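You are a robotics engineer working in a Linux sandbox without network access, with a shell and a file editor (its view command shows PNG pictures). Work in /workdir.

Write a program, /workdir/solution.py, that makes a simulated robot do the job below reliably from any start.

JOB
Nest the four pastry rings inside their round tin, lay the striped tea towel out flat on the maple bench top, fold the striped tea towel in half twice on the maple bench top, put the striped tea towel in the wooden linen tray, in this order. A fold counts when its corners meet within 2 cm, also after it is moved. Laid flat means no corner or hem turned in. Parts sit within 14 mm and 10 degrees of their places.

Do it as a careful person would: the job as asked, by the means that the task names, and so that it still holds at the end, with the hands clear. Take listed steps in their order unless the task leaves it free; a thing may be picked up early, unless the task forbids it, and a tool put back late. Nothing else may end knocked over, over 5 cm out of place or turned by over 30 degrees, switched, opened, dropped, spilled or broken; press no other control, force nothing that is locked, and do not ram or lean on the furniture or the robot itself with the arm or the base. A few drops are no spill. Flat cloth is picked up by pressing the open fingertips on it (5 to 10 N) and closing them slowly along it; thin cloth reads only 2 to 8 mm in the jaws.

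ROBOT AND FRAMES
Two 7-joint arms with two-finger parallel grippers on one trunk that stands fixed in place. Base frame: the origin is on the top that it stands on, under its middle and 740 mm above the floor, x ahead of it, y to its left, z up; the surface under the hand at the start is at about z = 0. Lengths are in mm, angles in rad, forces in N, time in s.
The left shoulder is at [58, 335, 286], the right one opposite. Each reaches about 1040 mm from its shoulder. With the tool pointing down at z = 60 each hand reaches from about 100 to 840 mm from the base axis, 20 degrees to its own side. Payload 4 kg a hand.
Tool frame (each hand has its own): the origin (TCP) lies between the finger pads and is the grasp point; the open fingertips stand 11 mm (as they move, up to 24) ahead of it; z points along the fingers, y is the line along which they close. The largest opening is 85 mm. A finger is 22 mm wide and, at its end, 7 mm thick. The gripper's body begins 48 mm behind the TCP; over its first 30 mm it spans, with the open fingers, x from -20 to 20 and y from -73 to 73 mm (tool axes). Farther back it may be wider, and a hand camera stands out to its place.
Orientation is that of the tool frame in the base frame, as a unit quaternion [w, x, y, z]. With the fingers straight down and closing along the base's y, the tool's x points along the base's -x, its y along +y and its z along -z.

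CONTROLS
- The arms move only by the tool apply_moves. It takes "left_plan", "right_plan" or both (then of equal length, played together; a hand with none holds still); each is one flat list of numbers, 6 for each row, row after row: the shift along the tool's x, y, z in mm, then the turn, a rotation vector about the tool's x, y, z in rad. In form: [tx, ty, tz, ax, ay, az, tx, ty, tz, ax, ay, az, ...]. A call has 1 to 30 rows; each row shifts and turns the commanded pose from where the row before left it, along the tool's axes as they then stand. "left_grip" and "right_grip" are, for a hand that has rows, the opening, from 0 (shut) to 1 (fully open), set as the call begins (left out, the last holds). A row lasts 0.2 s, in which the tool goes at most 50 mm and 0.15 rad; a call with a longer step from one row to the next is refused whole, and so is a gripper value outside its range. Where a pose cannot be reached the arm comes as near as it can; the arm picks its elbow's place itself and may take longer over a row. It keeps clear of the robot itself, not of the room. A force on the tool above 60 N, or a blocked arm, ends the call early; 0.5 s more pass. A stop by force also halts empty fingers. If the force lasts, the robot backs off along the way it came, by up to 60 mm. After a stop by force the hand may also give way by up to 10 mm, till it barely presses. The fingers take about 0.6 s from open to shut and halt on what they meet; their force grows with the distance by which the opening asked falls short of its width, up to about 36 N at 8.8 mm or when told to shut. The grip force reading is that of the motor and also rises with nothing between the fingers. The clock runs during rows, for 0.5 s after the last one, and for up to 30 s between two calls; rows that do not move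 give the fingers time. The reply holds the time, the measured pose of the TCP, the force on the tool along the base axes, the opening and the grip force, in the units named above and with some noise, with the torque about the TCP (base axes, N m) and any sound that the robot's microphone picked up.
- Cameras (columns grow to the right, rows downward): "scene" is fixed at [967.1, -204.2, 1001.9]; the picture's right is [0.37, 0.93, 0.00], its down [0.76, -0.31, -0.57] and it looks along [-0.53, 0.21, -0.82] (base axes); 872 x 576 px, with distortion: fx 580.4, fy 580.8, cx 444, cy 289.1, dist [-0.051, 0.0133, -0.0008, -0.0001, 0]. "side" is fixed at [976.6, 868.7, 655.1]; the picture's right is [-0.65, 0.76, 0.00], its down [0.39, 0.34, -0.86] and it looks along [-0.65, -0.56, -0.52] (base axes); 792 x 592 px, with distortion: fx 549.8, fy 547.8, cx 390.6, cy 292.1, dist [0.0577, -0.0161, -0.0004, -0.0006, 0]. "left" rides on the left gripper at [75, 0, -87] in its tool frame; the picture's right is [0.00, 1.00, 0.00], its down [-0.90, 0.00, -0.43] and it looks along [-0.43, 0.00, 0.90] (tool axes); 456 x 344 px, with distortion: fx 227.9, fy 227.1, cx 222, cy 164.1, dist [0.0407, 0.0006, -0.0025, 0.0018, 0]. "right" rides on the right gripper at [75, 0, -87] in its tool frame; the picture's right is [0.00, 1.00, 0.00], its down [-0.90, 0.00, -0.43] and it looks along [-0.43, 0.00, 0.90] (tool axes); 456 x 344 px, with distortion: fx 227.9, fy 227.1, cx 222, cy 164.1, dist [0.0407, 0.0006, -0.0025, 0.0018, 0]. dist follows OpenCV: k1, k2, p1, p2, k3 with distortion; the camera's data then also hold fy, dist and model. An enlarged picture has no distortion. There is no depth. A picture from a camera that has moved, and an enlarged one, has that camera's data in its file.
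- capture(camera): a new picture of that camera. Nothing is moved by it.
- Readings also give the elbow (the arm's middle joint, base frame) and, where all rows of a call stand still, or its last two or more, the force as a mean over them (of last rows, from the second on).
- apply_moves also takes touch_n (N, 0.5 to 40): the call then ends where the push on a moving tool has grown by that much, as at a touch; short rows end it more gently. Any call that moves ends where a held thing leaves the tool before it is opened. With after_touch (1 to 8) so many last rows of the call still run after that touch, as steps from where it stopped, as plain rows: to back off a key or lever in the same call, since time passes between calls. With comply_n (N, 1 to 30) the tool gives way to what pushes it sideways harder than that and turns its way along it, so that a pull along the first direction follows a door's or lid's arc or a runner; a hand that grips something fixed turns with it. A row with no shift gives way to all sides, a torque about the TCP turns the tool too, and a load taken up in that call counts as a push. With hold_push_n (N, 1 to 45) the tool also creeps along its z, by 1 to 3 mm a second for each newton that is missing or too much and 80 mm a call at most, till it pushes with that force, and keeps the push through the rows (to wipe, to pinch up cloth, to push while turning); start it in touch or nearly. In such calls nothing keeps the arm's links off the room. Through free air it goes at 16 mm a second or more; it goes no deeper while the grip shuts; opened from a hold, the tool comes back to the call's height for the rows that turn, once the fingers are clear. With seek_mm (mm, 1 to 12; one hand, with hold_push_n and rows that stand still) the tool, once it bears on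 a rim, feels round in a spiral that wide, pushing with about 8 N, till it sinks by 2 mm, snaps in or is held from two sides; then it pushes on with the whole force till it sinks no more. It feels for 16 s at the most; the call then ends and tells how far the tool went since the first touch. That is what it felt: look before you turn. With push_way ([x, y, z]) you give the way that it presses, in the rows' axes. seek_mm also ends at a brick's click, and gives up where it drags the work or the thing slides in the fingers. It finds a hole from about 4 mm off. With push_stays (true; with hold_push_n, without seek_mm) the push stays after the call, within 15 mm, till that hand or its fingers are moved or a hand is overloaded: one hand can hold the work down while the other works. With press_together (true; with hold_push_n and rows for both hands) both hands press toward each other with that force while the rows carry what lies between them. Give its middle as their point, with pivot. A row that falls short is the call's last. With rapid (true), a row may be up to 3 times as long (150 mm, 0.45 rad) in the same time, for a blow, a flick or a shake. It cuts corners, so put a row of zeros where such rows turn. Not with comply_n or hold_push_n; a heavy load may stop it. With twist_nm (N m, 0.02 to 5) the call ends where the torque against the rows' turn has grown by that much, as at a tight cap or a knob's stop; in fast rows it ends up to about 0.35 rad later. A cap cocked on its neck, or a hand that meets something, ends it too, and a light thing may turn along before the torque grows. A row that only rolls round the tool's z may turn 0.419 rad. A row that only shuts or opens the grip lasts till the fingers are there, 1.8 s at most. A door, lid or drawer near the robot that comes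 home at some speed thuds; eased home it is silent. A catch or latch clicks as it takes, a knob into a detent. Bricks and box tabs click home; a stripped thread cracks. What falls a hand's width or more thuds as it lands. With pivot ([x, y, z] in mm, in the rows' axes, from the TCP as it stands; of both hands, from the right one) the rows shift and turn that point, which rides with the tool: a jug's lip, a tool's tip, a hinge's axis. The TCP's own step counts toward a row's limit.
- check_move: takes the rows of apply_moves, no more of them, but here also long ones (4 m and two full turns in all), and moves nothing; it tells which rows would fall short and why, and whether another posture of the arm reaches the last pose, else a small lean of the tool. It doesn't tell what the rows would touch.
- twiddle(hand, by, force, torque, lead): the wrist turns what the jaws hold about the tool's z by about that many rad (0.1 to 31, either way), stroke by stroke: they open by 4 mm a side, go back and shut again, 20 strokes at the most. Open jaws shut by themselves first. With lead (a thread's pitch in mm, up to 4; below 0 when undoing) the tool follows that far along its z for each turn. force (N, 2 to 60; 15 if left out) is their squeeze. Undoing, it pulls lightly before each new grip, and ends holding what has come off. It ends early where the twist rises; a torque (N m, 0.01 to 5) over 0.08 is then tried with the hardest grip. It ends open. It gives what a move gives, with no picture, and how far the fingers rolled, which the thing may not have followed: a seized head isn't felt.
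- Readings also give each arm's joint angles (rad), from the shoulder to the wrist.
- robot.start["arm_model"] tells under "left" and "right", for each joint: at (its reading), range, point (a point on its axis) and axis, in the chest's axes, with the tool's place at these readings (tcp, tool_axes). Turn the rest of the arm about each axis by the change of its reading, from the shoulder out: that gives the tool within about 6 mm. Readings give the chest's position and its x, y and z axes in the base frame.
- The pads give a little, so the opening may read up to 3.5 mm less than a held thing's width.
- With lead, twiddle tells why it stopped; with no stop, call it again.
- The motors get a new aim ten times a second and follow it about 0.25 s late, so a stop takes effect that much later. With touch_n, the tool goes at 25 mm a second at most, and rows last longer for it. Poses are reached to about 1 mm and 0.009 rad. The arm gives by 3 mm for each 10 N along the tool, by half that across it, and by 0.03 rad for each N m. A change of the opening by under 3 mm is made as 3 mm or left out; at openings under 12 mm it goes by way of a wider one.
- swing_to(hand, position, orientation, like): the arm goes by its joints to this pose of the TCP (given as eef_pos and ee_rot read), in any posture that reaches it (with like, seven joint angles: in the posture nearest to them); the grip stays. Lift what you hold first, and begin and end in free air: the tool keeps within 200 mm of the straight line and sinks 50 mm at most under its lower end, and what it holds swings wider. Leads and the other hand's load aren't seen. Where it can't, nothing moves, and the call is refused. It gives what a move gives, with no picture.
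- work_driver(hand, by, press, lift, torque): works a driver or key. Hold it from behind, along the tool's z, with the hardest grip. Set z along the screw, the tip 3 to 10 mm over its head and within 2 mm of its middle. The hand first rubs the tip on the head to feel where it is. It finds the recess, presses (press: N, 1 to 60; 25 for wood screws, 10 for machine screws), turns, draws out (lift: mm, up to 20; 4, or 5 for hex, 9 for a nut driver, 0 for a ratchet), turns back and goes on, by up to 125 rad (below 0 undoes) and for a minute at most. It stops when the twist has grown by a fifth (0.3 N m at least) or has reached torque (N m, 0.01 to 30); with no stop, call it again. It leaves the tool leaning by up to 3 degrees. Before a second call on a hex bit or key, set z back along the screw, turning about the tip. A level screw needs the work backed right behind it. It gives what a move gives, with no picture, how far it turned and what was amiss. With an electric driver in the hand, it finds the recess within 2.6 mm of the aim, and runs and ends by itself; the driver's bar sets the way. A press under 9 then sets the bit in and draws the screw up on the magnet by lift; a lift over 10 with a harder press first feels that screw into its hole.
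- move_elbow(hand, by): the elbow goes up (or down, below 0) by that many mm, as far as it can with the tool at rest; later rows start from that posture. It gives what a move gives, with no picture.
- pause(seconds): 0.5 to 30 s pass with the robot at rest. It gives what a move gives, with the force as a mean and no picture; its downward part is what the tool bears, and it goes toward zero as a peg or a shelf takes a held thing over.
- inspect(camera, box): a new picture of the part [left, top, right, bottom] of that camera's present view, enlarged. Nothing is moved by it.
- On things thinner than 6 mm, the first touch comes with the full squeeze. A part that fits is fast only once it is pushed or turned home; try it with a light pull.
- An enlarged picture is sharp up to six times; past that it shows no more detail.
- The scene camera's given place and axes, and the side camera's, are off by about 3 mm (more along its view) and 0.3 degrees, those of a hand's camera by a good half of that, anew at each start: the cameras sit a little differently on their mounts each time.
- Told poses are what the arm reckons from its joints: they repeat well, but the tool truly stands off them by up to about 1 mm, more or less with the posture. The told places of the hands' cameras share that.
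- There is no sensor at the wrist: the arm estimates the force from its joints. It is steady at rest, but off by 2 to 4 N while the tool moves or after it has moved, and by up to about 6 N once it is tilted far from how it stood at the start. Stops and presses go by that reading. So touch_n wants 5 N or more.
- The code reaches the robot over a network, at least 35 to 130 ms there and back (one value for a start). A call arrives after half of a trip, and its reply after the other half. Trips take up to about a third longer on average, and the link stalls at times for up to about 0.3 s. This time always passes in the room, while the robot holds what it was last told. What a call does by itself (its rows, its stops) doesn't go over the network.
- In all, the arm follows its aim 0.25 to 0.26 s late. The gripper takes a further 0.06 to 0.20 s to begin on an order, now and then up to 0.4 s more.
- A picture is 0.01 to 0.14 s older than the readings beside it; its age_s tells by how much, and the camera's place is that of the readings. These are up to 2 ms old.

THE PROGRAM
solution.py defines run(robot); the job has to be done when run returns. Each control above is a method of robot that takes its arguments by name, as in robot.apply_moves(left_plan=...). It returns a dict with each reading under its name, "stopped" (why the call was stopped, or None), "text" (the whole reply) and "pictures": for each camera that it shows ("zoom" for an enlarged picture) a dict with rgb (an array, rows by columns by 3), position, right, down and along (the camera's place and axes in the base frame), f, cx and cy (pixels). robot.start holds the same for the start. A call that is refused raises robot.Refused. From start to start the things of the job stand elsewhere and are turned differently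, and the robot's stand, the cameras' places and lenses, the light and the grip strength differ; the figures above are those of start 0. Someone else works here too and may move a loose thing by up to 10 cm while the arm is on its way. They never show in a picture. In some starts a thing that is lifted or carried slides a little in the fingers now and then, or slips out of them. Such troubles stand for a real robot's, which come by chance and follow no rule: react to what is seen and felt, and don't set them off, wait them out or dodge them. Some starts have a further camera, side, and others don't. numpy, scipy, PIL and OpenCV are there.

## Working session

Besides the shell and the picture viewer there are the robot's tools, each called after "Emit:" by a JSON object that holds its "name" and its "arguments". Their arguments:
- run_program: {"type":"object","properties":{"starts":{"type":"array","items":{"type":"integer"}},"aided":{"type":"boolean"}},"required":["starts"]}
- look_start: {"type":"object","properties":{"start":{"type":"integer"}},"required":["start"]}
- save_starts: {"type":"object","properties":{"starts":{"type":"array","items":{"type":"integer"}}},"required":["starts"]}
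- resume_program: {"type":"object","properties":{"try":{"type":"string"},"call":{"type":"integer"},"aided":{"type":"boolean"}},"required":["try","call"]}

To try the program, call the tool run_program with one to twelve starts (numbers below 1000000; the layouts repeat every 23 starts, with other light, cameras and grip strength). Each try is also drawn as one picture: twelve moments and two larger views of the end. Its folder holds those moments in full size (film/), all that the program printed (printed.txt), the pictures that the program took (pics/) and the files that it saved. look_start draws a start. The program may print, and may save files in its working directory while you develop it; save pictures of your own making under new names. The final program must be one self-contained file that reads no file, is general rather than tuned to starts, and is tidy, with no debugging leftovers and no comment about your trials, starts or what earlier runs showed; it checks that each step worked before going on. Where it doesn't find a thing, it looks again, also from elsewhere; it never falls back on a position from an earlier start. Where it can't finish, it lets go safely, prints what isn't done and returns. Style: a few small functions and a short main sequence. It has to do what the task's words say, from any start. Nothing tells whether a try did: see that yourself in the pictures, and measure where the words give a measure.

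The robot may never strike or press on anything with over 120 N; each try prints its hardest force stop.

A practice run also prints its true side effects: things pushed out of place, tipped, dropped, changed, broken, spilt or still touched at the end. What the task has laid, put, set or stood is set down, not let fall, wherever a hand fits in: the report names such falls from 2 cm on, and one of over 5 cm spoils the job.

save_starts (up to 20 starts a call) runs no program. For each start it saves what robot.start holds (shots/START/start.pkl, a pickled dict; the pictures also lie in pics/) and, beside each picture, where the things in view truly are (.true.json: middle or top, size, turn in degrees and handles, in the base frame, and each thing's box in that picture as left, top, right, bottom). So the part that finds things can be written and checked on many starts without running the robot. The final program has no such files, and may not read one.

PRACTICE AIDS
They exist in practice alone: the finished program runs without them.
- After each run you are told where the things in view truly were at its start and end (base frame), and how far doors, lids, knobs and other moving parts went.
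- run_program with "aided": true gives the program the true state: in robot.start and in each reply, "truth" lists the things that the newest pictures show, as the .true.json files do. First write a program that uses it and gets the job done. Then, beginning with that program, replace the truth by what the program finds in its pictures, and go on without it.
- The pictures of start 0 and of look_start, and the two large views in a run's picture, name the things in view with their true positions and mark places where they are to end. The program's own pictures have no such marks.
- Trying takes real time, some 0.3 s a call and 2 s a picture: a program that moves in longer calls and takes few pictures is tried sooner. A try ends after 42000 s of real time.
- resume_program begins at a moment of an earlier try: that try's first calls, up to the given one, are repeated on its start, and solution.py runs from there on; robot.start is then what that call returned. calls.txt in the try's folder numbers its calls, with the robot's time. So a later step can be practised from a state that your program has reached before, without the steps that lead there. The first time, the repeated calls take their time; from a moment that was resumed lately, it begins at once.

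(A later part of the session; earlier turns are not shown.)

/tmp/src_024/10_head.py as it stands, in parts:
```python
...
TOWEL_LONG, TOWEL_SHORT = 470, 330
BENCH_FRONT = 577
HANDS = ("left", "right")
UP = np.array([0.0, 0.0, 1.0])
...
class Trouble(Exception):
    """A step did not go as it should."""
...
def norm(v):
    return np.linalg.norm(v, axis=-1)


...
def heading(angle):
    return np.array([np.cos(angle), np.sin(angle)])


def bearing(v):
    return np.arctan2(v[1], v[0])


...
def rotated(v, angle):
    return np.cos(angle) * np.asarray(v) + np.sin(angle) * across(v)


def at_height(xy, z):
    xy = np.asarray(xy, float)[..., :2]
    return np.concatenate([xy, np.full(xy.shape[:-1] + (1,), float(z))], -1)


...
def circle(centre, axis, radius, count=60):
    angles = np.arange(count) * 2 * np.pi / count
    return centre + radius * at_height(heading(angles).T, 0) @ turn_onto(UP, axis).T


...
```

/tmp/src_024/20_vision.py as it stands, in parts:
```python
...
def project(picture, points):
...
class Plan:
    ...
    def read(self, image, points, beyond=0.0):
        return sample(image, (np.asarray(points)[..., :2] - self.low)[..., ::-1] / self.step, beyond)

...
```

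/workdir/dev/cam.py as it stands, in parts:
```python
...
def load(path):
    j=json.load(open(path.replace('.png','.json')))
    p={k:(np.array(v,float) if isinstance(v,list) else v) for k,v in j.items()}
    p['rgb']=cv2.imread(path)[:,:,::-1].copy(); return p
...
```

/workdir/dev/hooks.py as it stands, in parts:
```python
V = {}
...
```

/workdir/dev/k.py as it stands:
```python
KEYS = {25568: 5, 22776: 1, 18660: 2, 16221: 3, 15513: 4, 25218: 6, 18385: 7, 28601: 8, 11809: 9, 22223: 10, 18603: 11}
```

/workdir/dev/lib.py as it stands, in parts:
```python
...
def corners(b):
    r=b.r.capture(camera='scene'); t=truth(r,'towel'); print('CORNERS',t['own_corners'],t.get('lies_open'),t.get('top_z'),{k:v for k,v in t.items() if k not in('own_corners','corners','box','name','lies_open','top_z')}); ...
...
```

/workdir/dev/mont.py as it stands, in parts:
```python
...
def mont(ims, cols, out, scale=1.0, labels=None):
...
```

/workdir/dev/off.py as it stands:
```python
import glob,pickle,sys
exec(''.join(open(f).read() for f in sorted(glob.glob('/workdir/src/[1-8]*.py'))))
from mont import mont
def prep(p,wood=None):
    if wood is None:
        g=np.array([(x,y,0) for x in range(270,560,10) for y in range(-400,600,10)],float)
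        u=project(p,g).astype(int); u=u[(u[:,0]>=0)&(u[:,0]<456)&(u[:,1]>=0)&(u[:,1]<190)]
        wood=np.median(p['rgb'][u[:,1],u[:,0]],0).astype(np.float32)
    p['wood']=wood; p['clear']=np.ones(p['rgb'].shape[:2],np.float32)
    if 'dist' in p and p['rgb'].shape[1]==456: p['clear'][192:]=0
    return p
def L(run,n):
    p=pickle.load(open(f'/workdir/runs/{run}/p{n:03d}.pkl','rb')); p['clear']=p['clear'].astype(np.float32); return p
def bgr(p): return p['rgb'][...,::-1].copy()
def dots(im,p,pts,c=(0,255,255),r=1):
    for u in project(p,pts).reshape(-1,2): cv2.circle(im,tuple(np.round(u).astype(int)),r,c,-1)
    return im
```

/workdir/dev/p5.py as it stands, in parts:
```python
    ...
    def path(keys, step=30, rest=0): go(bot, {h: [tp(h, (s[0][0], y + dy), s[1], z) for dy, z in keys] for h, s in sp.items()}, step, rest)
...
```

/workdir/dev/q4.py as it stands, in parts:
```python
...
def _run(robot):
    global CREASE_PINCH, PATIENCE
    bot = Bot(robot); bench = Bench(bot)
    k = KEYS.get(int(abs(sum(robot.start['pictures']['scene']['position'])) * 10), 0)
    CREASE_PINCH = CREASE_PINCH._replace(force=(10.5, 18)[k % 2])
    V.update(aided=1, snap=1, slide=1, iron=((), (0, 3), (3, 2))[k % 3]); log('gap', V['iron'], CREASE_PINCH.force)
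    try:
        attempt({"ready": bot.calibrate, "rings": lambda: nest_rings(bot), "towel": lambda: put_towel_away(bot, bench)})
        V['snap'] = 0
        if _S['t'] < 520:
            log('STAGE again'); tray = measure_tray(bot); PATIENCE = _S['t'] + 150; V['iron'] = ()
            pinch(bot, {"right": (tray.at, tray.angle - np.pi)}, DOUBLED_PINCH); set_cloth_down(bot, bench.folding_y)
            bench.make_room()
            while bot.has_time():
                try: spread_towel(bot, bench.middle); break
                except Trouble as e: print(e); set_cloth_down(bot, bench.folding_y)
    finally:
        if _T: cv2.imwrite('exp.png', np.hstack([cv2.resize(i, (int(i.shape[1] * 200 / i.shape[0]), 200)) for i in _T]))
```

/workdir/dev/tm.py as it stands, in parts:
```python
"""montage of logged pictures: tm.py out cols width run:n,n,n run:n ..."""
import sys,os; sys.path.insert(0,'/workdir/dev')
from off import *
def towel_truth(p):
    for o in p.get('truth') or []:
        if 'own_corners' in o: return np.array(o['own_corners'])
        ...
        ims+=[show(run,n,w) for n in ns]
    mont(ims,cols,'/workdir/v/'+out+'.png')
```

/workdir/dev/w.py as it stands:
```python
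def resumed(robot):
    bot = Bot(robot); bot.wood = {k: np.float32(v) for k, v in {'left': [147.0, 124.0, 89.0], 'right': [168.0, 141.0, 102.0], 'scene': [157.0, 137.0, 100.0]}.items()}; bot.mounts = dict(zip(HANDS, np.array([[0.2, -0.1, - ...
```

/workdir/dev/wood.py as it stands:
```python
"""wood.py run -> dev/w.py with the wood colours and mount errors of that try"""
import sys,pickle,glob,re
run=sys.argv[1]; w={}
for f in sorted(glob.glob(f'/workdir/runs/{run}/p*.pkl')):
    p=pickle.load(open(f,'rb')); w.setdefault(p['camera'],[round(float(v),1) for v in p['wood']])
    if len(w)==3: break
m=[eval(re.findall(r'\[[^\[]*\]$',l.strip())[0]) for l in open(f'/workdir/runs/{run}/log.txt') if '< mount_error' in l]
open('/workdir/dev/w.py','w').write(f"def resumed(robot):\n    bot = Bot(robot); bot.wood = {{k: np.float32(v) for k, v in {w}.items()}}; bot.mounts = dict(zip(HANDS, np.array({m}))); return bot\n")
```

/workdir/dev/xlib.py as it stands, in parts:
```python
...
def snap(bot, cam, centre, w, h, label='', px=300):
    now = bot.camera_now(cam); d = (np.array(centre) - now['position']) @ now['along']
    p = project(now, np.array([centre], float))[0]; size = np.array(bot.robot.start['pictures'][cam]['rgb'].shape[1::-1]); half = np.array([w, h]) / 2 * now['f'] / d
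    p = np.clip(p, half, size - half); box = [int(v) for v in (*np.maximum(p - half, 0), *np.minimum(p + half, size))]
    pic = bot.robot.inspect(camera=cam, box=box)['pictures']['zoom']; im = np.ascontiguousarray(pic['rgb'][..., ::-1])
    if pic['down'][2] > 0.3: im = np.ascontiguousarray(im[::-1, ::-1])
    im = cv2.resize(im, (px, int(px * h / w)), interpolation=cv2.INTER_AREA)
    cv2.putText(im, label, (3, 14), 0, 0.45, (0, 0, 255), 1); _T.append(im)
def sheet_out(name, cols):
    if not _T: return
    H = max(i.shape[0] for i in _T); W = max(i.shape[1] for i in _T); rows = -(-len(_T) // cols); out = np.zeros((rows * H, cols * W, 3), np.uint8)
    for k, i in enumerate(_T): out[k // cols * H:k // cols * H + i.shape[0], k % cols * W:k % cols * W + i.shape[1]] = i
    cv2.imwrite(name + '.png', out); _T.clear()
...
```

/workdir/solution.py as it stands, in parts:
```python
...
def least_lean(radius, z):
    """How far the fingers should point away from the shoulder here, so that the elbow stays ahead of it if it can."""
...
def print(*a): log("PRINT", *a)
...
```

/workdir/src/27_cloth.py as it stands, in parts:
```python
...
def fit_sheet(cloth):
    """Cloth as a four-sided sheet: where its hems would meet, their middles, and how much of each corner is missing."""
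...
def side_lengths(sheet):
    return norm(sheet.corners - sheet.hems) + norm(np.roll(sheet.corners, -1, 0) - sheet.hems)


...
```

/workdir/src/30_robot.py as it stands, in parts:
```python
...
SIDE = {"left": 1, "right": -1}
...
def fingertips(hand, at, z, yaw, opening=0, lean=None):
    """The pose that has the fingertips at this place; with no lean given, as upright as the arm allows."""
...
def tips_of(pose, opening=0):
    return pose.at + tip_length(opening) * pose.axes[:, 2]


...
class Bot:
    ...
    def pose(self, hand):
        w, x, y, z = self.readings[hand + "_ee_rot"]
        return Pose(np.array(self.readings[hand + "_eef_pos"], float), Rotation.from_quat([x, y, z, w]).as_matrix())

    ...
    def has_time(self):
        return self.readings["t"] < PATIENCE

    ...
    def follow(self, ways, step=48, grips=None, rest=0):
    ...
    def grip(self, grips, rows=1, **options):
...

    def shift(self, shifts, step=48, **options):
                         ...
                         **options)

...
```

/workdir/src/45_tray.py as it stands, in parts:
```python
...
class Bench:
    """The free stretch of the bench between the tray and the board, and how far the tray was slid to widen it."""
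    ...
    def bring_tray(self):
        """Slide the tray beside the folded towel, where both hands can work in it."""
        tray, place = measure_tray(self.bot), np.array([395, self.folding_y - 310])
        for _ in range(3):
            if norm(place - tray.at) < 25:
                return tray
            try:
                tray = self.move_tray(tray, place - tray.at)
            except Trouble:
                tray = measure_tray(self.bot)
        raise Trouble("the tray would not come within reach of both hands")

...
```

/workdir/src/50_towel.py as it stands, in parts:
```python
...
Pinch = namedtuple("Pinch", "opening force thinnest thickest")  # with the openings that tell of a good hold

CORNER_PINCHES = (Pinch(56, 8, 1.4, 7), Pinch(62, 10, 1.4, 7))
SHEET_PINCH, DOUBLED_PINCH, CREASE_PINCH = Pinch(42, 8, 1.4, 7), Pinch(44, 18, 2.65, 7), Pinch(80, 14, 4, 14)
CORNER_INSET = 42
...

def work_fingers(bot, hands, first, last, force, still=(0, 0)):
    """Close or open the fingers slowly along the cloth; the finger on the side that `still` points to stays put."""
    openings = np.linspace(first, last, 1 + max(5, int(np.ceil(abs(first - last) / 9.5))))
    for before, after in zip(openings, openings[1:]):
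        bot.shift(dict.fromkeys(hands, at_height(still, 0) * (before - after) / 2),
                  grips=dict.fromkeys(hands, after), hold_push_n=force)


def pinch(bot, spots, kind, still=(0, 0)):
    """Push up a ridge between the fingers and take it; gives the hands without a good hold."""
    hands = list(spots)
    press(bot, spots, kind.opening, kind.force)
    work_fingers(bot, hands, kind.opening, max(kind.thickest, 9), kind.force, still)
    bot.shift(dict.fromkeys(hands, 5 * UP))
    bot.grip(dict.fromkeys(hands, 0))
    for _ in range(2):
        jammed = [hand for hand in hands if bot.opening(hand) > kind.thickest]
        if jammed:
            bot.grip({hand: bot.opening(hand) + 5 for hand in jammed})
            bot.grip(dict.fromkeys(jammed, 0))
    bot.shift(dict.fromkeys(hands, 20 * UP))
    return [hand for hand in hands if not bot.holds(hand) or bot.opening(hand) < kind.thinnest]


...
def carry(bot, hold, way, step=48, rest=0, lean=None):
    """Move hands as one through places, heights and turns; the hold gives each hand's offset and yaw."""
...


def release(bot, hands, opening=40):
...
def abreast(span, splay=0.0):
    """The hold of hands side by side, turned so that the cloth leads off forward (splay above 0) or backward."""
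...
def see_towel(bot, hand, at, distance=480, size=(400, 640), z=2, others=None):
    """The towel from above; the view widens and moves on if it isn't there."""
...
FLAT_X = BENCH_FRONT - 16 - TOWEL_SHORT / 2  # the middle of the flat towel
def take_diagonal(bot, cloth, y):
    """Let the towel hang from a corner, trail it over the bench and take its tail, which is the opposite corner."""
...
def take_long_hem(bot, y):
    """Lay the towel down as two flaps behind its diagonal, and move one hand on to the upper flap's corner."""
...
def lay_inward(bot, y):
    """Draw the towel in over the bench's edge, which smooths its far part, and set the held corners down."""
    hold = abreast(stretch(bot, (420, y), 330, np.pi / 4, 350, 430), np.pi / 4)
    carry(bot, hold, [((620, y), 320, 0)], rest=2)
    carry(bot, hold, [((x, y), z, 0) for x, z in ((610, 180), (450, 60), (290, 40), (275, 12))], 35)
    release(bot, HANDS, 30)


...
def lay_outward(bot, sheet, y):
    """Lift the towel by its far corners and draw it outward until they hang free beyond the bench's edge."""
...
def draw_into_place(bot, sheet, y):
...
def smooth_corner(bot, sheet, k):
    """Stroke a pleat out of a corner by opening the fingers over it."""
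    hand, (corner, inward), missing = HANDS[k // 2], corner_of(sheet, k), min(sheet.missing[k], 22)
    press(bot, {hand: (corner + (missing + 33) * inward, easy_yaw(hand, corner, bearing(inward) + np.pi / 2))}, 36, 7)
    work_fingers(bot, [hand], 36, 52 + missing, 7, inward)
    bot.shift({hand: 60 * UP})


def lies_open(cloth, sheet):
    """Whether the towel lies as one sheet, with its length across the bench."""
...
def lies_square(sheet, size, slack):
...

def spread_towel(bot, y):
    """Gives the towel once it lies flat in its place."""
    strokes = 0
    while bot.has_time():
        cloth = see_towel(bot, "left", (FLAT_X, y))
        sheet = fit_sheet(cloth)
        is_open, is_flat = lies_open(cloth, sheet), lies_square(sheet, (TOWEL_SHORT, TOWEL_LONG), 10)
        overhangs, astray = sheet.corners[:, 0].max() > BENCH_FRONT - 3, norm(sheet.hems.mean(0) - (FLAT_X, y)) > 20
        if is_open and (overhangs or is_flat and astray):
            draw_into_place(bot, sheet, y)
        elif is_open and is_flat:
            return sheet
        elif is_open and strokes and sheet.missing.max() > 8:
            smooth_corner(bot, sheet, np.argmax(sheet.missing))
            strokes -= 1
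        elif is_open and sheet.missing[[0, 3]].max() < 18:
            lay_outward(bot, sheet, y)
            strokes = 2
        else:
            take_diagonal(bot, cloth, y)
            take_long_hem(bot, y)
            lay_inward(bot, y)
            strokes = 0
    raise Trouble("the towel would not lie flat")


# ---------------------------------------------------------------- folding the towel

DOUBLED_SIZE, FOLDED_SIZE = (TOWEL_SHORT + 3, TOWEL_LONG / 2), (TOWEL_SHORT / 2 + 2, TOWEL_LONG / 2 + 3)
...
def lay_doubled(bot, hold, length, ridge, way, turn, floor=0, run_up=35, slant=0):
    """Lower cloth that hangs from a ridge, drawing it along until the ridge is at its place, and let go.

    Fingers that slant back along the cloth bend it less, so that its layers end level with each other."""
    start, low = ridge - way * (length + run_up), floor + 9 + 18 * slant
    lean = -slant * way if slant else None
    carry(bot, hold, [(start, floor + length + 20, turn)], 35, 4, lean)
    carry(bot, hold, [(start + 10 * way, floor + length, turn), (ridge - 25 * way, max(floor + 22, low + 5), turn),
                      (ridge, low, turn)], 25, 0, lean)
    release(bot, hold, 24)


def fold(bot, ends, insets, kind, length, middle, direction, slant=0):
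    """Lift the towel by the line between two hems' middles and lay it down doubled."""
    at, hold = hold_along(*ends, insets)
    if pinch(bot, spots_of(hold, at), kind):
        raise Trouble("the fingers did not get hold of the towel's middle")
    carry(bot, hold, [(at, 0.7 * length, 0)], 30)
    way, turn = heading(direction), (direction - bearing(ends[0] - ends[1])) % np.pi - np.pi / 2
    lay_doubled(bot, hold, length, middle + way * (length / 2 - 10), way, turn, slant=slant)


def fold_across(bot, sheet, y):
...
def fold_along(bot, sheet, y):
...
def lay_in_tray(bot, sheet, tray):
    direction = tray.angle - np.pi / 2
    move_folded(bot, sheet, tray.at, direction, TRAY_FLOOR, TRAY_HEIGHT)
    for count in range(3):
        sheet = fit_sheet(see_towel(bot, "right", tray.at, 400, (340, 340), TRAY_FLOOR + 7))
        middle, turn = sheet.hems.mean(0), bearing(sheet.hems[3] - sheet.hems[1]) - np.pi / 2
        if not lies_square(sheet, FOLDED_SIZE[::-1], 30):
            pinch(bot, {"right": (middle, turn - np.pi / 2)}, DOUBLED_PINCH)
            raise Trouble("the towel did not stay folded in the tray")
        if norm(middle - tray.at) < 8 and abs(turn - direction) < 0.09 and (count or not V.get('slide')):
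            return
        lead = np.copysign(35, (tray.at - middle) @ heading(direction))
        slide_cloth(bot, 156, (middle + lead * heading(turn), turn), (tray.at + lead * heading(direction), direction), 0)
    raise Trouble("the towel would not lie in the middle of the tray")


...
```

```bash
cd /workdir; grep -E "SEEN|STATE|PINCH|span|PRINT" runs/027_start22/log.txt | cut -c1-200
```

```text
[2|303] SEEN open 1.0 top 8 area 1.02 miss [5,13,7,5] len [335,475,333,471] pairs 461,456 all 567 T [[540,373,6],[558,-88,6],[228,-101,1],[219,355,1]] S [[540,376],[205,371],[224,-104],[557,-94]]
[13|323] PINCH l0.0/18 r2.3/10 
[24|335] PINCH l2.7/15 
[26|340] span 394.69
[28|342] STATE hang open 0.21 top 400 pairs 406,448 all 494 [[417,339,372],[417,-67,370],[360,-80,116],[391,366,137]]
[31|347] STATE hang 5s open 0.2 top 400 pairs 406,448 all 494 [[417,339,372],[417,-67,370],[360,-80,117],[396,366,138]]
[34|350] STATE near open 0.2 top 371 pairs 406,453 all 496 [[210,338,332],[216,-68,341],[143,-77,92],[188,373,115]]
[37|352] STATE landed open 0.27 top 266 pairs 406,446 all 493 [[346,339,234],[347,-67,235],[258,-78,1],[306,365,1]]
[44|361] SEEN open 0.8 top 15 area 0.77 miss [1,13,6,0] len [242,474,259,469] pairs 456,457 all 529 T [[589,362,-80],[591,-94,-61],[323,-88,1],[349,368,1]] S [[576,371],[335,383],[318,-90],[577,-98]]
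```

View /workdir/runs/027_start22/exp.png

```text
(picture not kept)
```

```bash
cd /workdir; sed -n '1,30p' runs/027_start22/log.txt | cut -c1-170; cat > dev/cz.py <<'EOF'
"""corner zooms: cz.py out cols run:n:k ..."""
import sys; sys.path.insert(0,'/workdir/dev')
from tm import *
ims=[]
for a in sys.argv[3:]:
    run,n,k=a.split(':'); p=L(run,int(n)); c=towel_truth(p); u=project(p,c[[int(k)]])[0]
    d=(c[int(k)]-p['position'])@p['along']; r=int(70*p['f']/d); im=cv2.copyMakeBorder(bgr(p),400,400,400,400,0)
    x,y=(u+400).astype(int); im=cv2.resize(im[y-r:y+r,x-r:x+r],(240,240),interpolation=cv2.INTER_CUBIC); cv2.circle(im,(120,120),2,(0,0,255),-1)
    cv2.putText(im,f"{run.split('start')[1]}:{n} z{c[int(k)][2]:.0f}",(3,14),0,0.5,(0,255,255),1); ims.append(im)
mont(ims,int(sys.argv[2]),'/workdir/v/'+sys.argv[1]+'.png')
EOF
python3 dev/cz.py a 6 025_start22:124:3 025_start22:178:3 025_start22:197:3 025_start18:132:3 025_start18:186:3 025_start18:216:3 025_start6:123:3 025_start6:177:3 025_start6:196:3 025_start21:132:3 025_start21:186:3 025_start21:205:3
```

```text
[1|303]    mv l[411,125,384] F[0,-1,-1] w85.0/0.0 j[0.0,0.3,-0.7] r[400,-440,330] F[1,0,1] w50.3/0.0 j[0.6,0.2,1.1] 2
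[2|303] SEEN open 1.0 top 8 area 1.02 miss [5,13,7,5] len [335,475,333,471] pairs 461,456 all 567 T [[540,373,6],[558,-88,6],[228,-101,1],[219,355,1]] S [[540,376],[205,3
[4|307]    mv l[512,347,36] F[1,0,0] w56.2/0.1 j[-0.4,0.8,-0.5] r[525,-65,34] F[0,0,1] w56.6/0.0 j[0.8,0.9,0.5] 12
[5|310]    mv l[512,349,28] F[0,0,8] w56.9/1.6 j[-0.4,0.8,-0.5] r[526,-65,21] F[0,1,7] w56.9/1.0 j[0.8,0.9,0.5] 7
[6|311]    mv l[514,350,30] F[2,4,9] w48.4/3.7 j[-0.4,0.8,-0.5] r[527,-64,23] F[1,2,9] w47.6/2.6 j[0.8,0.9,0.5] 1
[7|312]    mv l[514,347,32] F[2,-1,9] w37.8/1.3 j[-0.4,0.8,-0.5] r[527,-64,24] F[0,1,8] w36.7/0.5 j[0.8,0.9,0.5] 1
[8|313]    mv l[514,348,33] F[4,1,9] w28.9/1.6 j[-0.4,0.8,-0.5] r[527,-64,25] F[0,1,9] w27.7/2.1 j[0.8,0.9,0.5] 1
[9|314]    mv l[514,348,33] F[1,0,11] w19.1/0.8 j[-0.4,0.8,-0.5] r[528,-65,25] F[2,0,10] w18.3/1.7 j[0.8,0.9,0.5] 1
[10|315]    mv l[514,348,34] F[2,-1,8] w9.0/0.4 j[-0.4,0.8,-0.5] r[527,-65,25] F[2,0,9] w9.8/1.2 j[0.8,0.9,0.5] 1
[11|316]    mv l[511,347,34] F[2,-1,0] w8.6/0.0 j[-0.4,0.8,-0.5] r[525,-65,26] F[1,1,1] w9.4/0.1 j[0.8,0.9,0.5] 1
[12|321]    mv l[511,347,34] F[2,0,0] w0.0/17.9 j[-0.4,0.8,-0.6] r[525,-65,26] F[1,0,1] w2.3/11.1 j[0.8,0.9,0.5] 1
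[13|323]    mv l[511,347,54] F[2,-1,0] w0.0/17.6 j[-0.4,0.8,-0.6] r[525,-66,46] F[0,1,0] w2.3/10.1 j[0.8,0.9,0.5] 1
[13|323] PINCH l0.0/18 r2.3/10 
[14|324]    mv l[502,337,32] F[0,-1,1] w62.8/0.0 j[-0.4,0.8,-0.5] 3
[15|326]    mv l[504,337,19] F[0,0,10] w63.6/2.0 j[-0.3,0.8,-0.5] 7
[16|327]    mv l[504,337,21] F[1,-1,10] w55.0/2.7 j[-0.4,0.8,-0.5] 1
[17|328]    mv l[504,335,23] F[-1,-1,14] w45.6/4.6 j[-0.4,0.8,-0.5] 1
[18|329]    mv l[504,335,24] F[2,-3,9] w36.7/2.8 j[-0.4,0.8,-0.5] 1
[19|330]    mv l[504,335,24] F[1,-4,12] w28.5/3.4 j[-0.4,0.8,-0.5] 1
[20|331]    mv l[503,334,25] F[1,-5,9] w17.6/2.2 j[-0.4,0.8,-0.5] 1
[21|332]    mv l[503,334,25] F[0,-4,10] w9.0/3.4 j[-0.4,0.8,-0.5] 1
[22|333]    mv l[502,336,26] F[0,-4,0] w8.2/1.5 j[-0.4,0.8,-0.5] 1
[23|334]    mv l[502,335,25] F[0,-3,1] w2.7/15.0 j[-0.4,0.8,-0.5] 1
[24|335]    mv l[502,336,44] F[1,-4,0] w2.7/14.8 j[-0.4,0.8,-0.5] 1
[24|335] PINCH l2.7/15 
[24|335] STEP stretch
[25|337]    mv l[421,311,385] F[1,-1,0] w2.7/15.7 j[-0.6,0.2,-0.9] r[419,-40,384] F[0,0,-1] w2.3/10.6 j[1.1,0.4,0.6] 8
[26|340]    mv l[421,337,385] F[0,-4,-1] w2.7/15.1 j[-0.7,0.2,-0.8] r[419,-64,383] F[0,4,-1] w2.3/10.9 j[1.0,0.3,0.6] 12 stopped in row 11 (right hand): the force on the 
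[26|340] span 394.69
[27|342]    mv l[400,336,404] F[0,-3,-1] w2.7/15.5 j[-0.7,0.2,-0.8] r[401,-60,404] F[1,2,0] w2.3/10.0 j[1.1,0.3,0.6] 6
```

View /workdir/v/a.png

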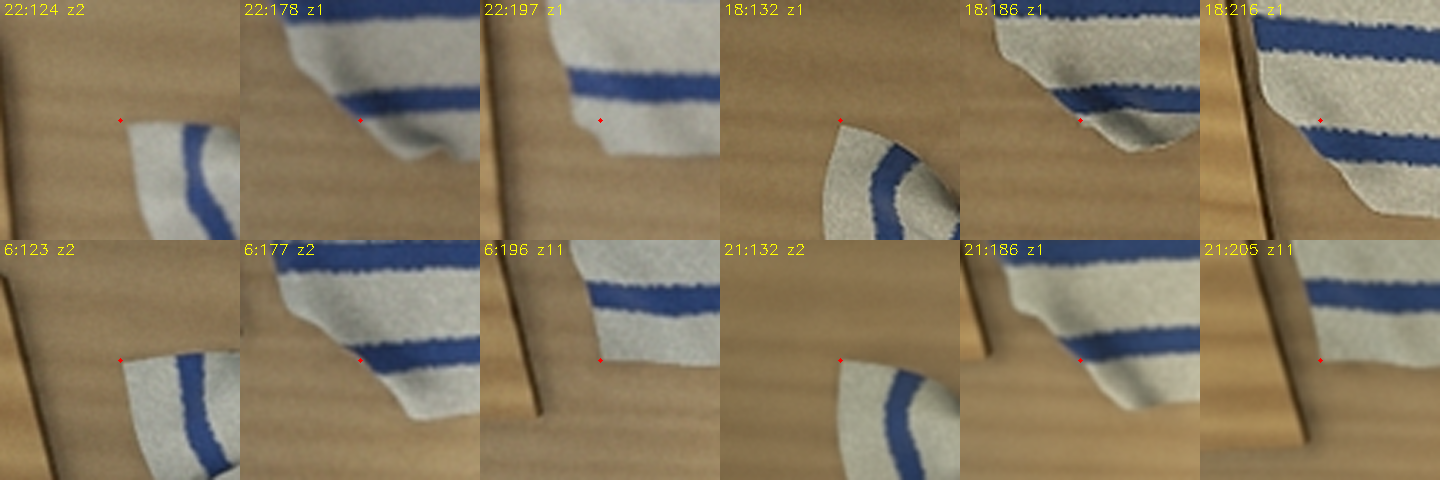

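```bash
cd /workdir; grep -n -i -E "unpinch|iron|press.*open|def (release|smooth|let_|spread_f|open_)" dev/p*.py dev/q[12].py | cut -c1-190 | head -30; for s in 3 12 18 20; do grep -A4 "STEP lay_outward" runs/025_start$s/log.txt | sed -n '4p' | cut -c1-130; grep "measure_wooden" runs/025_start$s/log.txt | head -1 | cut -c1-100;  grep -B3 "STEP lay_outward" runs/025_start$s/log.txt | grep SEEN | head -1 | sed 's/.* T /T /'; done
```

```text
dev/p1.py:22:def release(bot, hands, push=0):
dev/p2.py:23:def release(bot, hands, push=0):
dev/p3.py:23:def release(bot, hands, push=0):
dev/p4.py:37:def release(bot, hands, sweep=None):
dev/p4.py:67:def open_up(bot, y):
dev/p5.py:37:def release(bot, hands, sweep=None):
dev/p5.py:67:def open_up(bot, y):
dev/ph.py:37:def release(bot, hands, sweep=None):
dev/ph.py:67:def open_up(bot, y):
[189|266]    mv l[522,242,23] F[-1,0,10] w47.3/2.9 j[0.1,0.8,-0.1] r[527,-171,23] F[0,0,9] w46.8/1.7 j[0.6,0.8,0.4] 1
[120|150] < measure_wooden Rect([422.0, 398.0] 8.0 [270, 190]) TRUE [[419.00,397.00,5.00],0]
T [[550,274,3],[550,-198,1],[281,-192,8],[250,218,1]] S [[551,273],[234,236],[250,-193],[553,-201]]
[181|241]    mv l[525,349,23] F[0,0,2] w47.2/0.3 j[-0.1,0.8,-0.0] r[532,-59,23] F[1,0,8] w47.5/2.1 j[0.8,0.9,0.4] 1
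[120|144] < measure_wooden Rect([404.0, 500.0] 0.0 [270, 190]) TRUE [[402.00,500.00,5.00],0]
T [[556,378,6],[558,-92,4],[238,-92,15],[251,322,1]] S [[555,379],[226,339],[233,-97],[560,-90]]
[189|256]    mv l[538,345,23] F[-1,2,9] w47.6/2.5 j[0.0,0.8,0.1] r[522,-62,22] F[-1,1,9] w47.6/2.1 j[0.8,0.9,0.4] 1
[120|141] < measure_wooden Rect([414.0, 504.0] -4.0 [270, 190]) TRUE [[413.00,504.00,5.00],0]
T [[568,373,9],[550,-95,2],[302,-82,6],[255,342,1]] S [[568,374],[248,359],[270,-85],[551,-94]]
[180|226]    mv l[542,340,23] F[1,-1,9] w46.4/2.7 j[0.2,0.8,0.4] r[524,-75,23] F[-1,-1,9] w46.9/2.6 j[0.8,0.9,0.4] 1
[119|132] < measure_wooden Rect([416.0, 506.0] 2.0 [270, 190]) TRUE [[414.00,508.00,5.00],0]
T [[568,369,6],[546,-102,1],[222,-70,1],[259,362,1]] S [[569,370],[239,351],[224,-78],[550,-107]]
```

```bash
cd /workdir; sed -n '22,34p' dev/p3.py | cut -c1-200; sed -n '37,52p' dev/p5.py | cut -c1-200; for s in 3 12 18 20; do echo == $s; grep -A11 "STEP lay_outward" runs/025_start$s/log.txt | sed -n '2,11p' | sed 's/j\[[^]]*\]//g' | cut -c1-110; done
```

```text
    bot.send(bot.route({h: [shifted(bot.pose(h), 25 * UP)] for h in spots}, 48))
def release(bot, hands, push=0):
    if push:
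        bot.send({h: [bot.pose(h)] * 3 for h in hands}, hold_push_n=push)
        bot.send({h: [bot.pose(h)] * 6 for h in hands}, {h: PINCH_OPENING for h in hands}, hold_push_n=push)
    else: bot.grip({h: PINCH_OPENING for h in hands})
    bot.follow({h: [shifted(bot.pose(h), 30 * UP), shifted(bot.pose(h), 90 * UP)] for h in hands}, step=30)
def overhead(bot, hand, at, dist, r):
    at = at_height(at, 0)
    bot.move(hand, view_pose(at, dist, -np.pi), rest=1)
    return bot.look(hand, circle(at, UP, r, 12))
def both(bot, keys, half, y, step=48, rest=0):
    bot.follow({h: [hold_pose(h, (x, y + SIDE[h] * half), (dx, -SIDE[h]), z) for x, z, dx in keys] for h in HANDS}, step, rest=rest)
def release(bot, hands, sweep=None):
    bot.grip({h: PINCH_OPENING for h in hands})
    bot.follow({h: [shifted(bot.pose(h), at_height(sweep[h], 12) if sweep else 12 * UP), shifted(bot.pose(h), at_height(sweep[h], 90) if sweep else 90 * UP)] for h in hands}, step=30)
def overhead(bot, hand, at, dist, r):
    at = at_height(at, 0); pose = view_pose(at, dist, -np.pi)
    go(bot, {hand: [hold_pose(hand, pose.at[:2], (0, -SIDE[hand]), pose.at[2])]}, rest=1, grips={hand: 85})
    return bot.look(hand, circle(at, UP, r, 12))
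def both(bot, keys, half, y, step=48, rest=0):
    bot.follow({h: [hold_pose(h, (x, y + SIDE[h] * half), (dx, -SIDE[h]), z) for x, z, dx in keys] for h in HANDS}, step, rest=rest)
def bis(c, i):
    return unit(unit((c[(i + 1) % 4] - c[i])[:2]) + unit((c[i - 1] - c[i])[:2]))
def stretch(bot, x, y, z, dx, most):
    half = min(norm(bot.pose('left').at - bot.pose('right').at) / 2 - 10, most / 2 - 40)
    both(bot, [(x, z, dx)], half, y)
    st = bot.send(bot.route({h: [hold_pose(h, (x, y + SIDE[h] * most / 2), (dx, -SIDE[h]), z)] for h in HANDS}, 3.5), touch_n=6)
    span = norm(bot.pose('left').at - bot.pose('right').at); log('SPAN', span, st)
== 3
[187|263]    mv l[520,242,34] F[1,-2,-1] w55.9/0.0  r[525,-171,34] F[1,0,0] w55.9/0.1  10
[188|265]    mv l[521,242,21] F[-3,1,8] w56.4/1.6  r[525,-171,21] F[-1,-2,9] w56.4/1.9  7
[189|266]    mv l[522,242,23] F[-1,0,10] w47.3/2.9  r[527,-171,23] F[0,0,9] w46.8/1.7  1
[190|268]    mv l[523,241,24] F[0,-2,7] w37.7/2.0  r[526,-169,24] F[-2,1,10] w37.2/2.3  1
[191|268]    mv l[524,242,25] F[0,-1,10] w28.3/1.8  r[526,-168,25] F[0,2,9] w28.1/2.4  1
[192|269]    mv l[523,241,26] F[2,-2,8] w18.7/1.8  r[527,-168,26] F[0,1,10] w18.0/1.5  1
[193|271]    mv l[522,240,26] F[1,-2,7] w8.9/0.1  r[527,-170,25] F[0,2,9] w8.4/0.3  1
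[194|272]    mv l[520,242,26] F[1,-2,0] w9.1/0.1  r[525,-171,26] F[0,0,1] w8.4/0.0  1
[195|277]    mv l[521,242,26] F[2,-1,-2] w0.0/0.4  r[525,-171,26] F[0,0,0] w2.4/21.3  1
[196|278]    mv l[520,242,46] F[0,1,-2] w0.0/0.6  r[524,-172,47] F[0,1,1] w2.4/21.0  1
== 12
[179|238]    mv l[524,350,34] F[0,-1,2] w56.1/0.1  r[531,-60,34] F[1,2,0] w56.1/0.0  12
[180|240]    mv l[525,349,23] F[0,0,2] w56.1/0.1  r[532,-60,21] F[0,0,5] w56.4/0.4  7
[181|241]    mv l[525,349,23] F[0,0,2] w47.2/0.3  r[532,-59,23] F[1,0,8] w47.5/2.1  1
[182|242]    mv l[526,349,24] F[-1,0,8] w38.0/2.0  r[533,-59,24] F[1,2,9] w38.3/1.9  1
[183|244]    mv l[527,349,25] F[0,0,8] w29.0/1.7  r[533,-58,25] F[0,2,10] w27.1/1.1  1
[184|245]    mv l[527,349,26] F[0,-1,8] w18.5/1.1  r[534,-59,26] F[2,2,8] w18.2/1.8  1
[185|246]    mv l[527,350,26] F[0,0,9] w9.2/1.7  r[534,-59,26] F[1,2,7] w9.2/1.6  1
[186|247]    mv l[524,349,26] F[0,0,2] w8.9/0.2  r[532,-60,26] F[2,3,2] w8.2/0.1  1
[187|252]    mv l[524,349,26] F[0,0,1] w0.0/1.1  r[531,-60,26] F[2,2,3] w2.3/20.7  1
[188|253]    mv l[525,349,46] F[0,-1,1] w0.0/1.3  r[531,-60,45] F[0,1,-2] w2.3/20.8  1 stopped in row 1 (left 
== 18
[187|253]    mv l[536,346,33] F[0,2,0] w56.0/0.0  r[520,-63,32] F[0,0,-1] w56.0/0.1  12
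[188|255]    mv l[537,346,21] F[-1,2,8] w56.3/1.6  r[521,-63,21] F[-1,-1,9] w56.8/2.3  7
[189|256]    mv l[538,345,23] F[-1,2,9] w47.6/2.5  r[522,-62,22] F[-1,1,9] w47.6/2.1  1
[190|257]    mv l[538,344,25] F[0,-2,9] w38.4/3.3  r[522,-62,24] F[-1,1,9] w38.4/3.3  1
[191|258]    mv l[539,344,25] F[0,0,9] w27.2/2.3  r[523,-62,25] F[1,1,8] w27.2/1.7  1
[192|259]    mv l[538,344,26] F[1,0,10] w17.9/1.9  r[523,-62,25] F[1,2,8] w17.6/1.6  1
[193|260]    mv l[539,346,26] F[1,0,8] w8.4/1.8  r[523,-62,25] F[0,1,9] w8.1/1.5  1
[194|261]    mv l[536,345,26] F[0,0,1] w8.1/0.3  r[521,-63,26] F[2,2,2] w7.6/0.4  1
[195|267]    mv l[536,345,27] F[0,0,1] w1.1/14.9  r[521,-63,26] F[1,1,2] w2.5/21.4  1
[196|268]    mv l[536,346,46] F[-1,1,0] w1.1/14.8  r[520,-63,44] F[1,0,-1] w2.5/20.8  1
== 20
[178|223]    mv l[540,340,33] F[0,-1,1] w56.3/0.0  r[523,-76,32] F[0,-1,-1] w56.1/0.0  12
[179|225]    mv l[540,340,21] F[-2,-1,8] w57.2/0.9  r[523,-75,21] F[-2,-2,8] w56.8/1.4  7
[180|226]    mv l[542,340,23] F[1,-1,9] w46.4/2.7  r[524,-75,23] F[-1,-1,9] w46.9/2.6  1
[181|228]    mv l[542,339,24] F[0,-2,9] w37.6/2.6  r[524,-74,24] F[0,0,8] w37.6/2.1  1
[182|228]    mv l[541,338,25] F[1,-2,8] w28.4/1.7  r[524,-74,25] F[1,0,9] w29.3/2.0  1
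[183|230]    mv l[542,340,26] F[0,0,6] w17.2/1.6  r[525,-74,26] F[1,0,9] w18.5/1.9  1
[184|231]    mv l[542,339,26] F[0,0,8] w7.9/2.3  r[524,-74,26] F[1,0,8] w7.9/2.4  1
[185|232]    mv l[540,339,26] F[0,-1,1] w6.8/0.0  r[523,-75,26] F[1,0,2] w7.3/0.6  1
[186|237]    mv l[540,339,26] F[0,0,1] w0.0/9.6  r[522,-76,26] F[1,0,2] w3.3/19.7  1
[187|238]    mv l[540,340,46] F[0,0,1] w0.0/9.6  r[522,-76,45] F[2,-1,-2] w3.3/19.3  1 stopped in row 1 (left 
```

```bash
cd /workdir; grep -n -A8 "STEP lay_inward" runs/025_start18/log.txt | head -10 | sed 's/j\[[^]]*\]//g' | cut -c1-130; python3 -c "
import solution as S, numpy as np
for r in (180,200,220,240,260,280,300,330,360): print(r, S.least_lean(r,0))
import pickle; m=pickle.load(open('/workdir/shots/0/start.pkl','rb'))['arm_model']['left']
print([j['range'] for j in m['joints']] if 'joints' in m else m)
"; rm -f log.txt
```

```text
223:[177|233] STEP lay_inward
224-[177|233] STEP stretch
225-[178|236]    mv l[421,316,353] F[0,2,1] w2.5/16.1  r[419,-32,354] F[0,0,0] w2.0/15.5  7
226-[179|238]    mv l[421,327,353] F[0,-2,0] w2.5/15.9  r[419,-43,354] F[2,3,1] w2.0/15.7  12 stopped in row 6 (left hand): the fo
227-[179|238] span 363.69
228-[180|240]    mv l[619,325,345] F[0,1,1] w2.5/15.6  r[618,-42,344] F[0,1,0] w2.0/16.0  7
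229-[181|244]    mv l[279,324,35] F[0,1,0] w2.5/15.8  r[276,-40,34] F[1,2,0] w2.0/15.4  17
230-[182|245]    mv l[279,325,35] F[0,2,0] w30.5/0.1  r[276,-40,35] F[1,2,0] w30.0/0.0  1
231-[183|246]    mv l[287,324,105] F[0,0,0] w30.5/0.0  r[275,-40,105] F[0,1,0] w30.0/0.1  3
180 -0.24
200 -0.18
220 -0.12
240 -0.06
260 0.0
280 0.0
300 0.0
330 0.0
360 0.0
{'at': [-0.46234, 0.40212, 0.30823, 1.43012, -0.1227, 1.32872, -2.3637], 'range': [[-3.05433, 3.05433], [-2.19911, 2.19911], [-3.05433, 3.05433], [0.03491, 2.53073], [-3.05433, 3.05433], [-2.04204, 2.04204], [-3.05433, 3.05433]], 'point': [[60.0, 330.0, -128.3], [57.6, 334.8, 0.0], [128.4, 377.2, 193.6], [206.4, 409.3, 386.5], [355.0, 546.6, 335.6], [428.4, 618.5, 310.2], [428.5, 618.3, 142.7]], 'axis': [[0.0, 0.0, -1.0], [-0.4461, 0.895, 0.0], [0.3503, 0.1746, 0.9202], [-0.675, 0.7282, 0.1187], [0.6921, 0.6806, -0.2403], [-0.7012, 0.713, -0.0001], [-0.0003, -0.0004, -1.0]], 'slides': [False, False, False, False, False, False, False], 'tcp': [428.5, 618.3, 0.7], 'tool_axes': [[-1.0, 0.0008, 0.0003], [0.0008, 1.0, -0.0004], [-0.0003, -0.0004, -1.0]]}
```

```bash
cd /workdir; cp -r src /tmp/src_025; python3 - <<'EOF'
import re
p='src/50_towel.py'; s=open(p).read()
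s=s.replace('''CORNER_PINCHES = (Pinch(56, 8, 1.4, 7), Pinch(62, 10, 1.4, 7))
SHEET_PINCH, DOUBLED_PINCH, CREASE_PINCH = Pinch(42, 8, 1.4, 7), Pinch(44, 18, 2.65, 7), Pinch(80, 14, 4, 14)''','''CORNER_PINCHES = (Pinch(56, 8, 1.75, 7), Pinch(62, 10, 1.4, 7))
SHEET_PINCH, DOUBLED_PINCH, CREASE_PINCH = Pinch(42, 8, 1.4, 7), Pinch(70, 14, 2.2, 10), Pinch(80, 14, 4, 14)''')
s=s.replace('''def work_fingers(bot, hands, first, last, force, still=(0, 0)):
    """Close or open the fingers slowly along the cloth; the finger on the side that `still` points to stays put."""
    openings = np.linspace(first, last, 1 + max(5, int(np.ceil(abs(first - last) / 9.5))))
    for before, after in zip(openings, openings[1:]):
        bot.shift(dict.fromkeys(hands, at_height(still, 0) * (before - after) / 2),
                  grips=dict.fromkeys(hands, after), hold_push_n=force)
''','''def work_fingers(bot, stills, first, last, force):
    """Close or open the fingers slowly along the cloth; each hand's `still` points to a finger that stays put."""
    openings = np.linspace(first, last, 1 + max(5, int(np.ceil(abs(first - last) / 9.5))))
    for before, after in zip(openings, openings[1:]):
        bot.shift({hand: at_height(still, 0) * (before - after) / 2 for hand, still in stills.items()},
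                  grips=dict.fromkeys(stills, after), hold_push_n=force)
''')
s=s.replace("work_fingers(bot, hands, kind.opening, max(kind.thickest, 9), kind.force, still)","work_fingers(bot, dict.fromkeys(hands, still), kind.opening, max(kind.thickest, 9), kind.force)")
s=s.replace("work_fingers(bot, [hand], 36, 52 + missing, 7, inward)","work_fingers(bot, {hand: inward}, 36, 52 + missing, 7)")
s=s.replace('''    carry(bot, hold, [((x, y), z, 0) for x, z in ((610, 180), (450, 60), (290, 40), (275, 12))], 35)
    release(bot, HANDS, 30)
''','''    carry(bot, hold, [((x, y), z, 0) for x, z in ((610, 180), (450, 60), (315, 40), (325, 9))], 35)
    bot.grip(dict.fromkeys(HANDS, 0), 4, hold_push_n=8)
    work_fingers(bot, {hand: heading(-SIDE[hand] * np.pi / 4) for hand in HANDS}, 4, 62, 8)
    bot.shift(dict.fromkeys(HANDS, 70 * UP))
''')
s=s.replace('''                      (ridge, low, turn)], 25, 0, lean)
    release(bot, hold, 24)
''','''                      (ridge, low, turn)], 25, 0, lean)
    bot.grip(dict.fromkeys(hold, 24))
    bot.follow({hand: [fingertips(hand, ridge + rotated(offset, turn) + 45 * np.sin(slant) * way, z, yaw + turn, 24, lean)
                       for z, lean in ((low + 45 * np.cos(slant), -0.75 * slant * way if slant else None), (120, None))]
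                for hand, (offset, yaw) in hold.items()}, 25)
''')
s=s.replace('''    way, turn = heading(direction), (direction - bearing(ends[0] - ends[1])) % np.pi - np.pi / 2
    lay_doubled(bot, hold, length, middle + way * (length / 2 - 10), way, turn, slant=slant)
''','''    way, turn = heading(direction), (direction - bearing(ends[0] - ends[1])) % np.pi - np.pi / 2
    taken = (kind.opening - SHEET_PINCH.opening) / 2
    lay_doubled(bot, hold, length - taken, middle + way * (length / 2 - 10 - taken), way, turn, slant=slant)
''')
old=s[s.index("def spread_towel"):s.index("# ---------------------------------------------------------------- folding the towel")]
new='''def spread_towel(bot, y):
    """Gives the towel once it lies flat in its place."""
    draws = strokes = 0
    while bot.has_time():
        cloth = see_towel(bot, "left", (FLAT_X, y))
        sheet = fit_sheet(cloth)
        is_open, is_flat = lies_open(cloth, sheet), lies_square(sheet, (TOWEL_SHORT, TOWEL_LONG), 10)
        overhangs = np.any((sheet.corners[[0, 3], 0] > BENCH_FRONT - 3) & (side_lengths(sheet)[::2] < TOWEL_SHORT - 6))
        if is_open and draws < 2 and (overhangs or is_flat and norm(sheet.hems.mean(0) - (FLAT_X, y)) > 30):
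            draw_into_place(bot, sheet, y)
            draws += 1
        elif is_open and is_flat:
            return sheet
        elif is_open and strokes and sheet.missing.max() > 8:
            smooth_corner(bot, sheet, np.argmax(sheet.missing))
            strokes -= 1
        elif is_open and sheet.missing[[0, 3]].max() < 18:
            lay_outward(bot, sheet, y)
            draws, strokes = 0, 1
        else:
            take_diagonal(bot, cloth, y)
            take_long_hem(bot, y)
            lay_inward(bot, y)
            draws = strokes = 0
    raise Trouble("the towel would not lie flat")


'''
s=s.replace(old,new)
s=s.replace(" and (count or not V.get('slide')):",":").replace("for count in range(3):","for _ in range(3):")
open(p,'w').write(s)
EOF
cat > dev/r2.py <<'EOF'
def corners_view(bot, sheet, label, ks=(1, 2), hand='left'):
    for k in ks: snap(bot, hand, at_height(sheet.corners[k], 2), 130, 110, f'{label} {k}', 260)
def _run(robot):
    bot = resumed(robot); V.update(aided=1); bench = Bench(bot); y = bench.middle = 142
    hold = abreast(363.7, np.pi / 4)
    try:
        carry(bot, hold, [((x, y), z, 0) for x, z in ((610, 180), (450, 60), (315, 40), (325, 9))], 35)
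        for h in HANDS: snap(bot, h, tips_of(bot.pose(h)), 130, 110, 'down', 260)
        bot.grip(dict.fromkeys(HANDS, 0), 4, hold_push_n=8)
        work_fingers(bot, {hand: heading(-SIDE[hand] * np.pi / 4) for hand in HANDS}, 4, 62, 8)
        for h in HANDS: snap(bot, h, tips_of(bot.pose(h)), 130, 110, 'open', 260)
        bot.shift(dict.fromkeys(HANDS, 70 * UP))
        sheet = fit_sheet(see_towel(bot, "left", (FLAT_X, y))); corners_view(bot, sheet, 'after')
        sheet = spread_towel(bot, y); corners_view(bot, sheet, 'flat')
        sheet = fold_across(bot, sheet, bench.folding_y); V['snap'] = 1
        sheet = fold_along(bot, sheet, bench.folding_y)
        lay_in_tray(bot, sheet, bench.bring_tray())
    finally: sheet_out('exp', 6)
EOF
python3 dev/wood.py 025_start18; ./mk.sh dev/xlib.py dev/k.py dev/hooks.py dev/w.py dev/r2.py
```

```text
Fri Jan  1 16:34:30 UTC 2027
```

Emit:
{"name": "resume_program", "arguments": {"try": "025_start18", "call": 180, "aided": true}}

```text
start 18: the program ran to its end; ended at 440 s after 139 calls; force stops 0; side effects: linen tray was pushed out of place; picture: runs/028_start18/film.png
truly, at the start (base frame, mm): shallow round tin middle [514.0, 453.0, 17.0], turned -152.0 degrees; red pastry ring middle [389.0, 571.0, 24.0], turned 55.0 degrees; yellow pastry ring middle [414.0, 388.0, 14.0], turned -3.0 degrees; green pastry ring middle [504.0, 603.0, 21.0], turned -45.0 degrees; blue pastry ring middle [405.0, 456.0, 24.0], turned -94.0 degrees; striped tea towel middle [343.0, 176.0, 22.0], its own corners [[353.0, 207.0, 1.0], [237.0, 103.0, 2.0], [345.0, 110.0, 31.0], [495.0, 275.0, 1.0]], 20% lying open; maple bench top top [182.0, 130.0, 0.0], turned 90.0 degrees; wooden linen tray top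 [337.0, -253.0, 6.0], turned 93.0 degrees; long drying board middle [413.0, 504.0, 5.0], turned 86.0 degrees; wooden linen tray middle [337.0, -253.0, 15.0], turned 93.0 degrees
truly, at the end (base frame, mm): shallow round tin middle [514.0, 453.0, 17.0], turned -152.0 degrees; red pastry ring middle [514.0, 453.0, 27.0], turned 35.0 degrees; yellow pastry ring middle [513.0, 453.0, 27.0], turned 94.0 degrees; green pastry ring middle [514.0, 453.0, 27.0], turned -63.0 degrees; blue pastry ring middle [515.0, 453.0, 27.0], turned -107.0 degrees; striped tea towel middle [386.0, -206.0, 11.0], its own corners [[270.0, -140.0, 8.0], [271.0, -139.0, 7.0], [263.0, -138.0, 13.0], [268.0, -138.0, 10.0]], 25% lying open; maple bench top top [182.0, 130.0, 0.0], turned 90.0 degrees; wooden linen tray top [393.0, -207.0, 6.0], turned 93.0 degrees; wooden linen tray middle [393.0, -207.0, 15.0], turned 93.0 degrees; long drying board middle [413.0, 504.0, 5.0], turned 86.0 degrees
```

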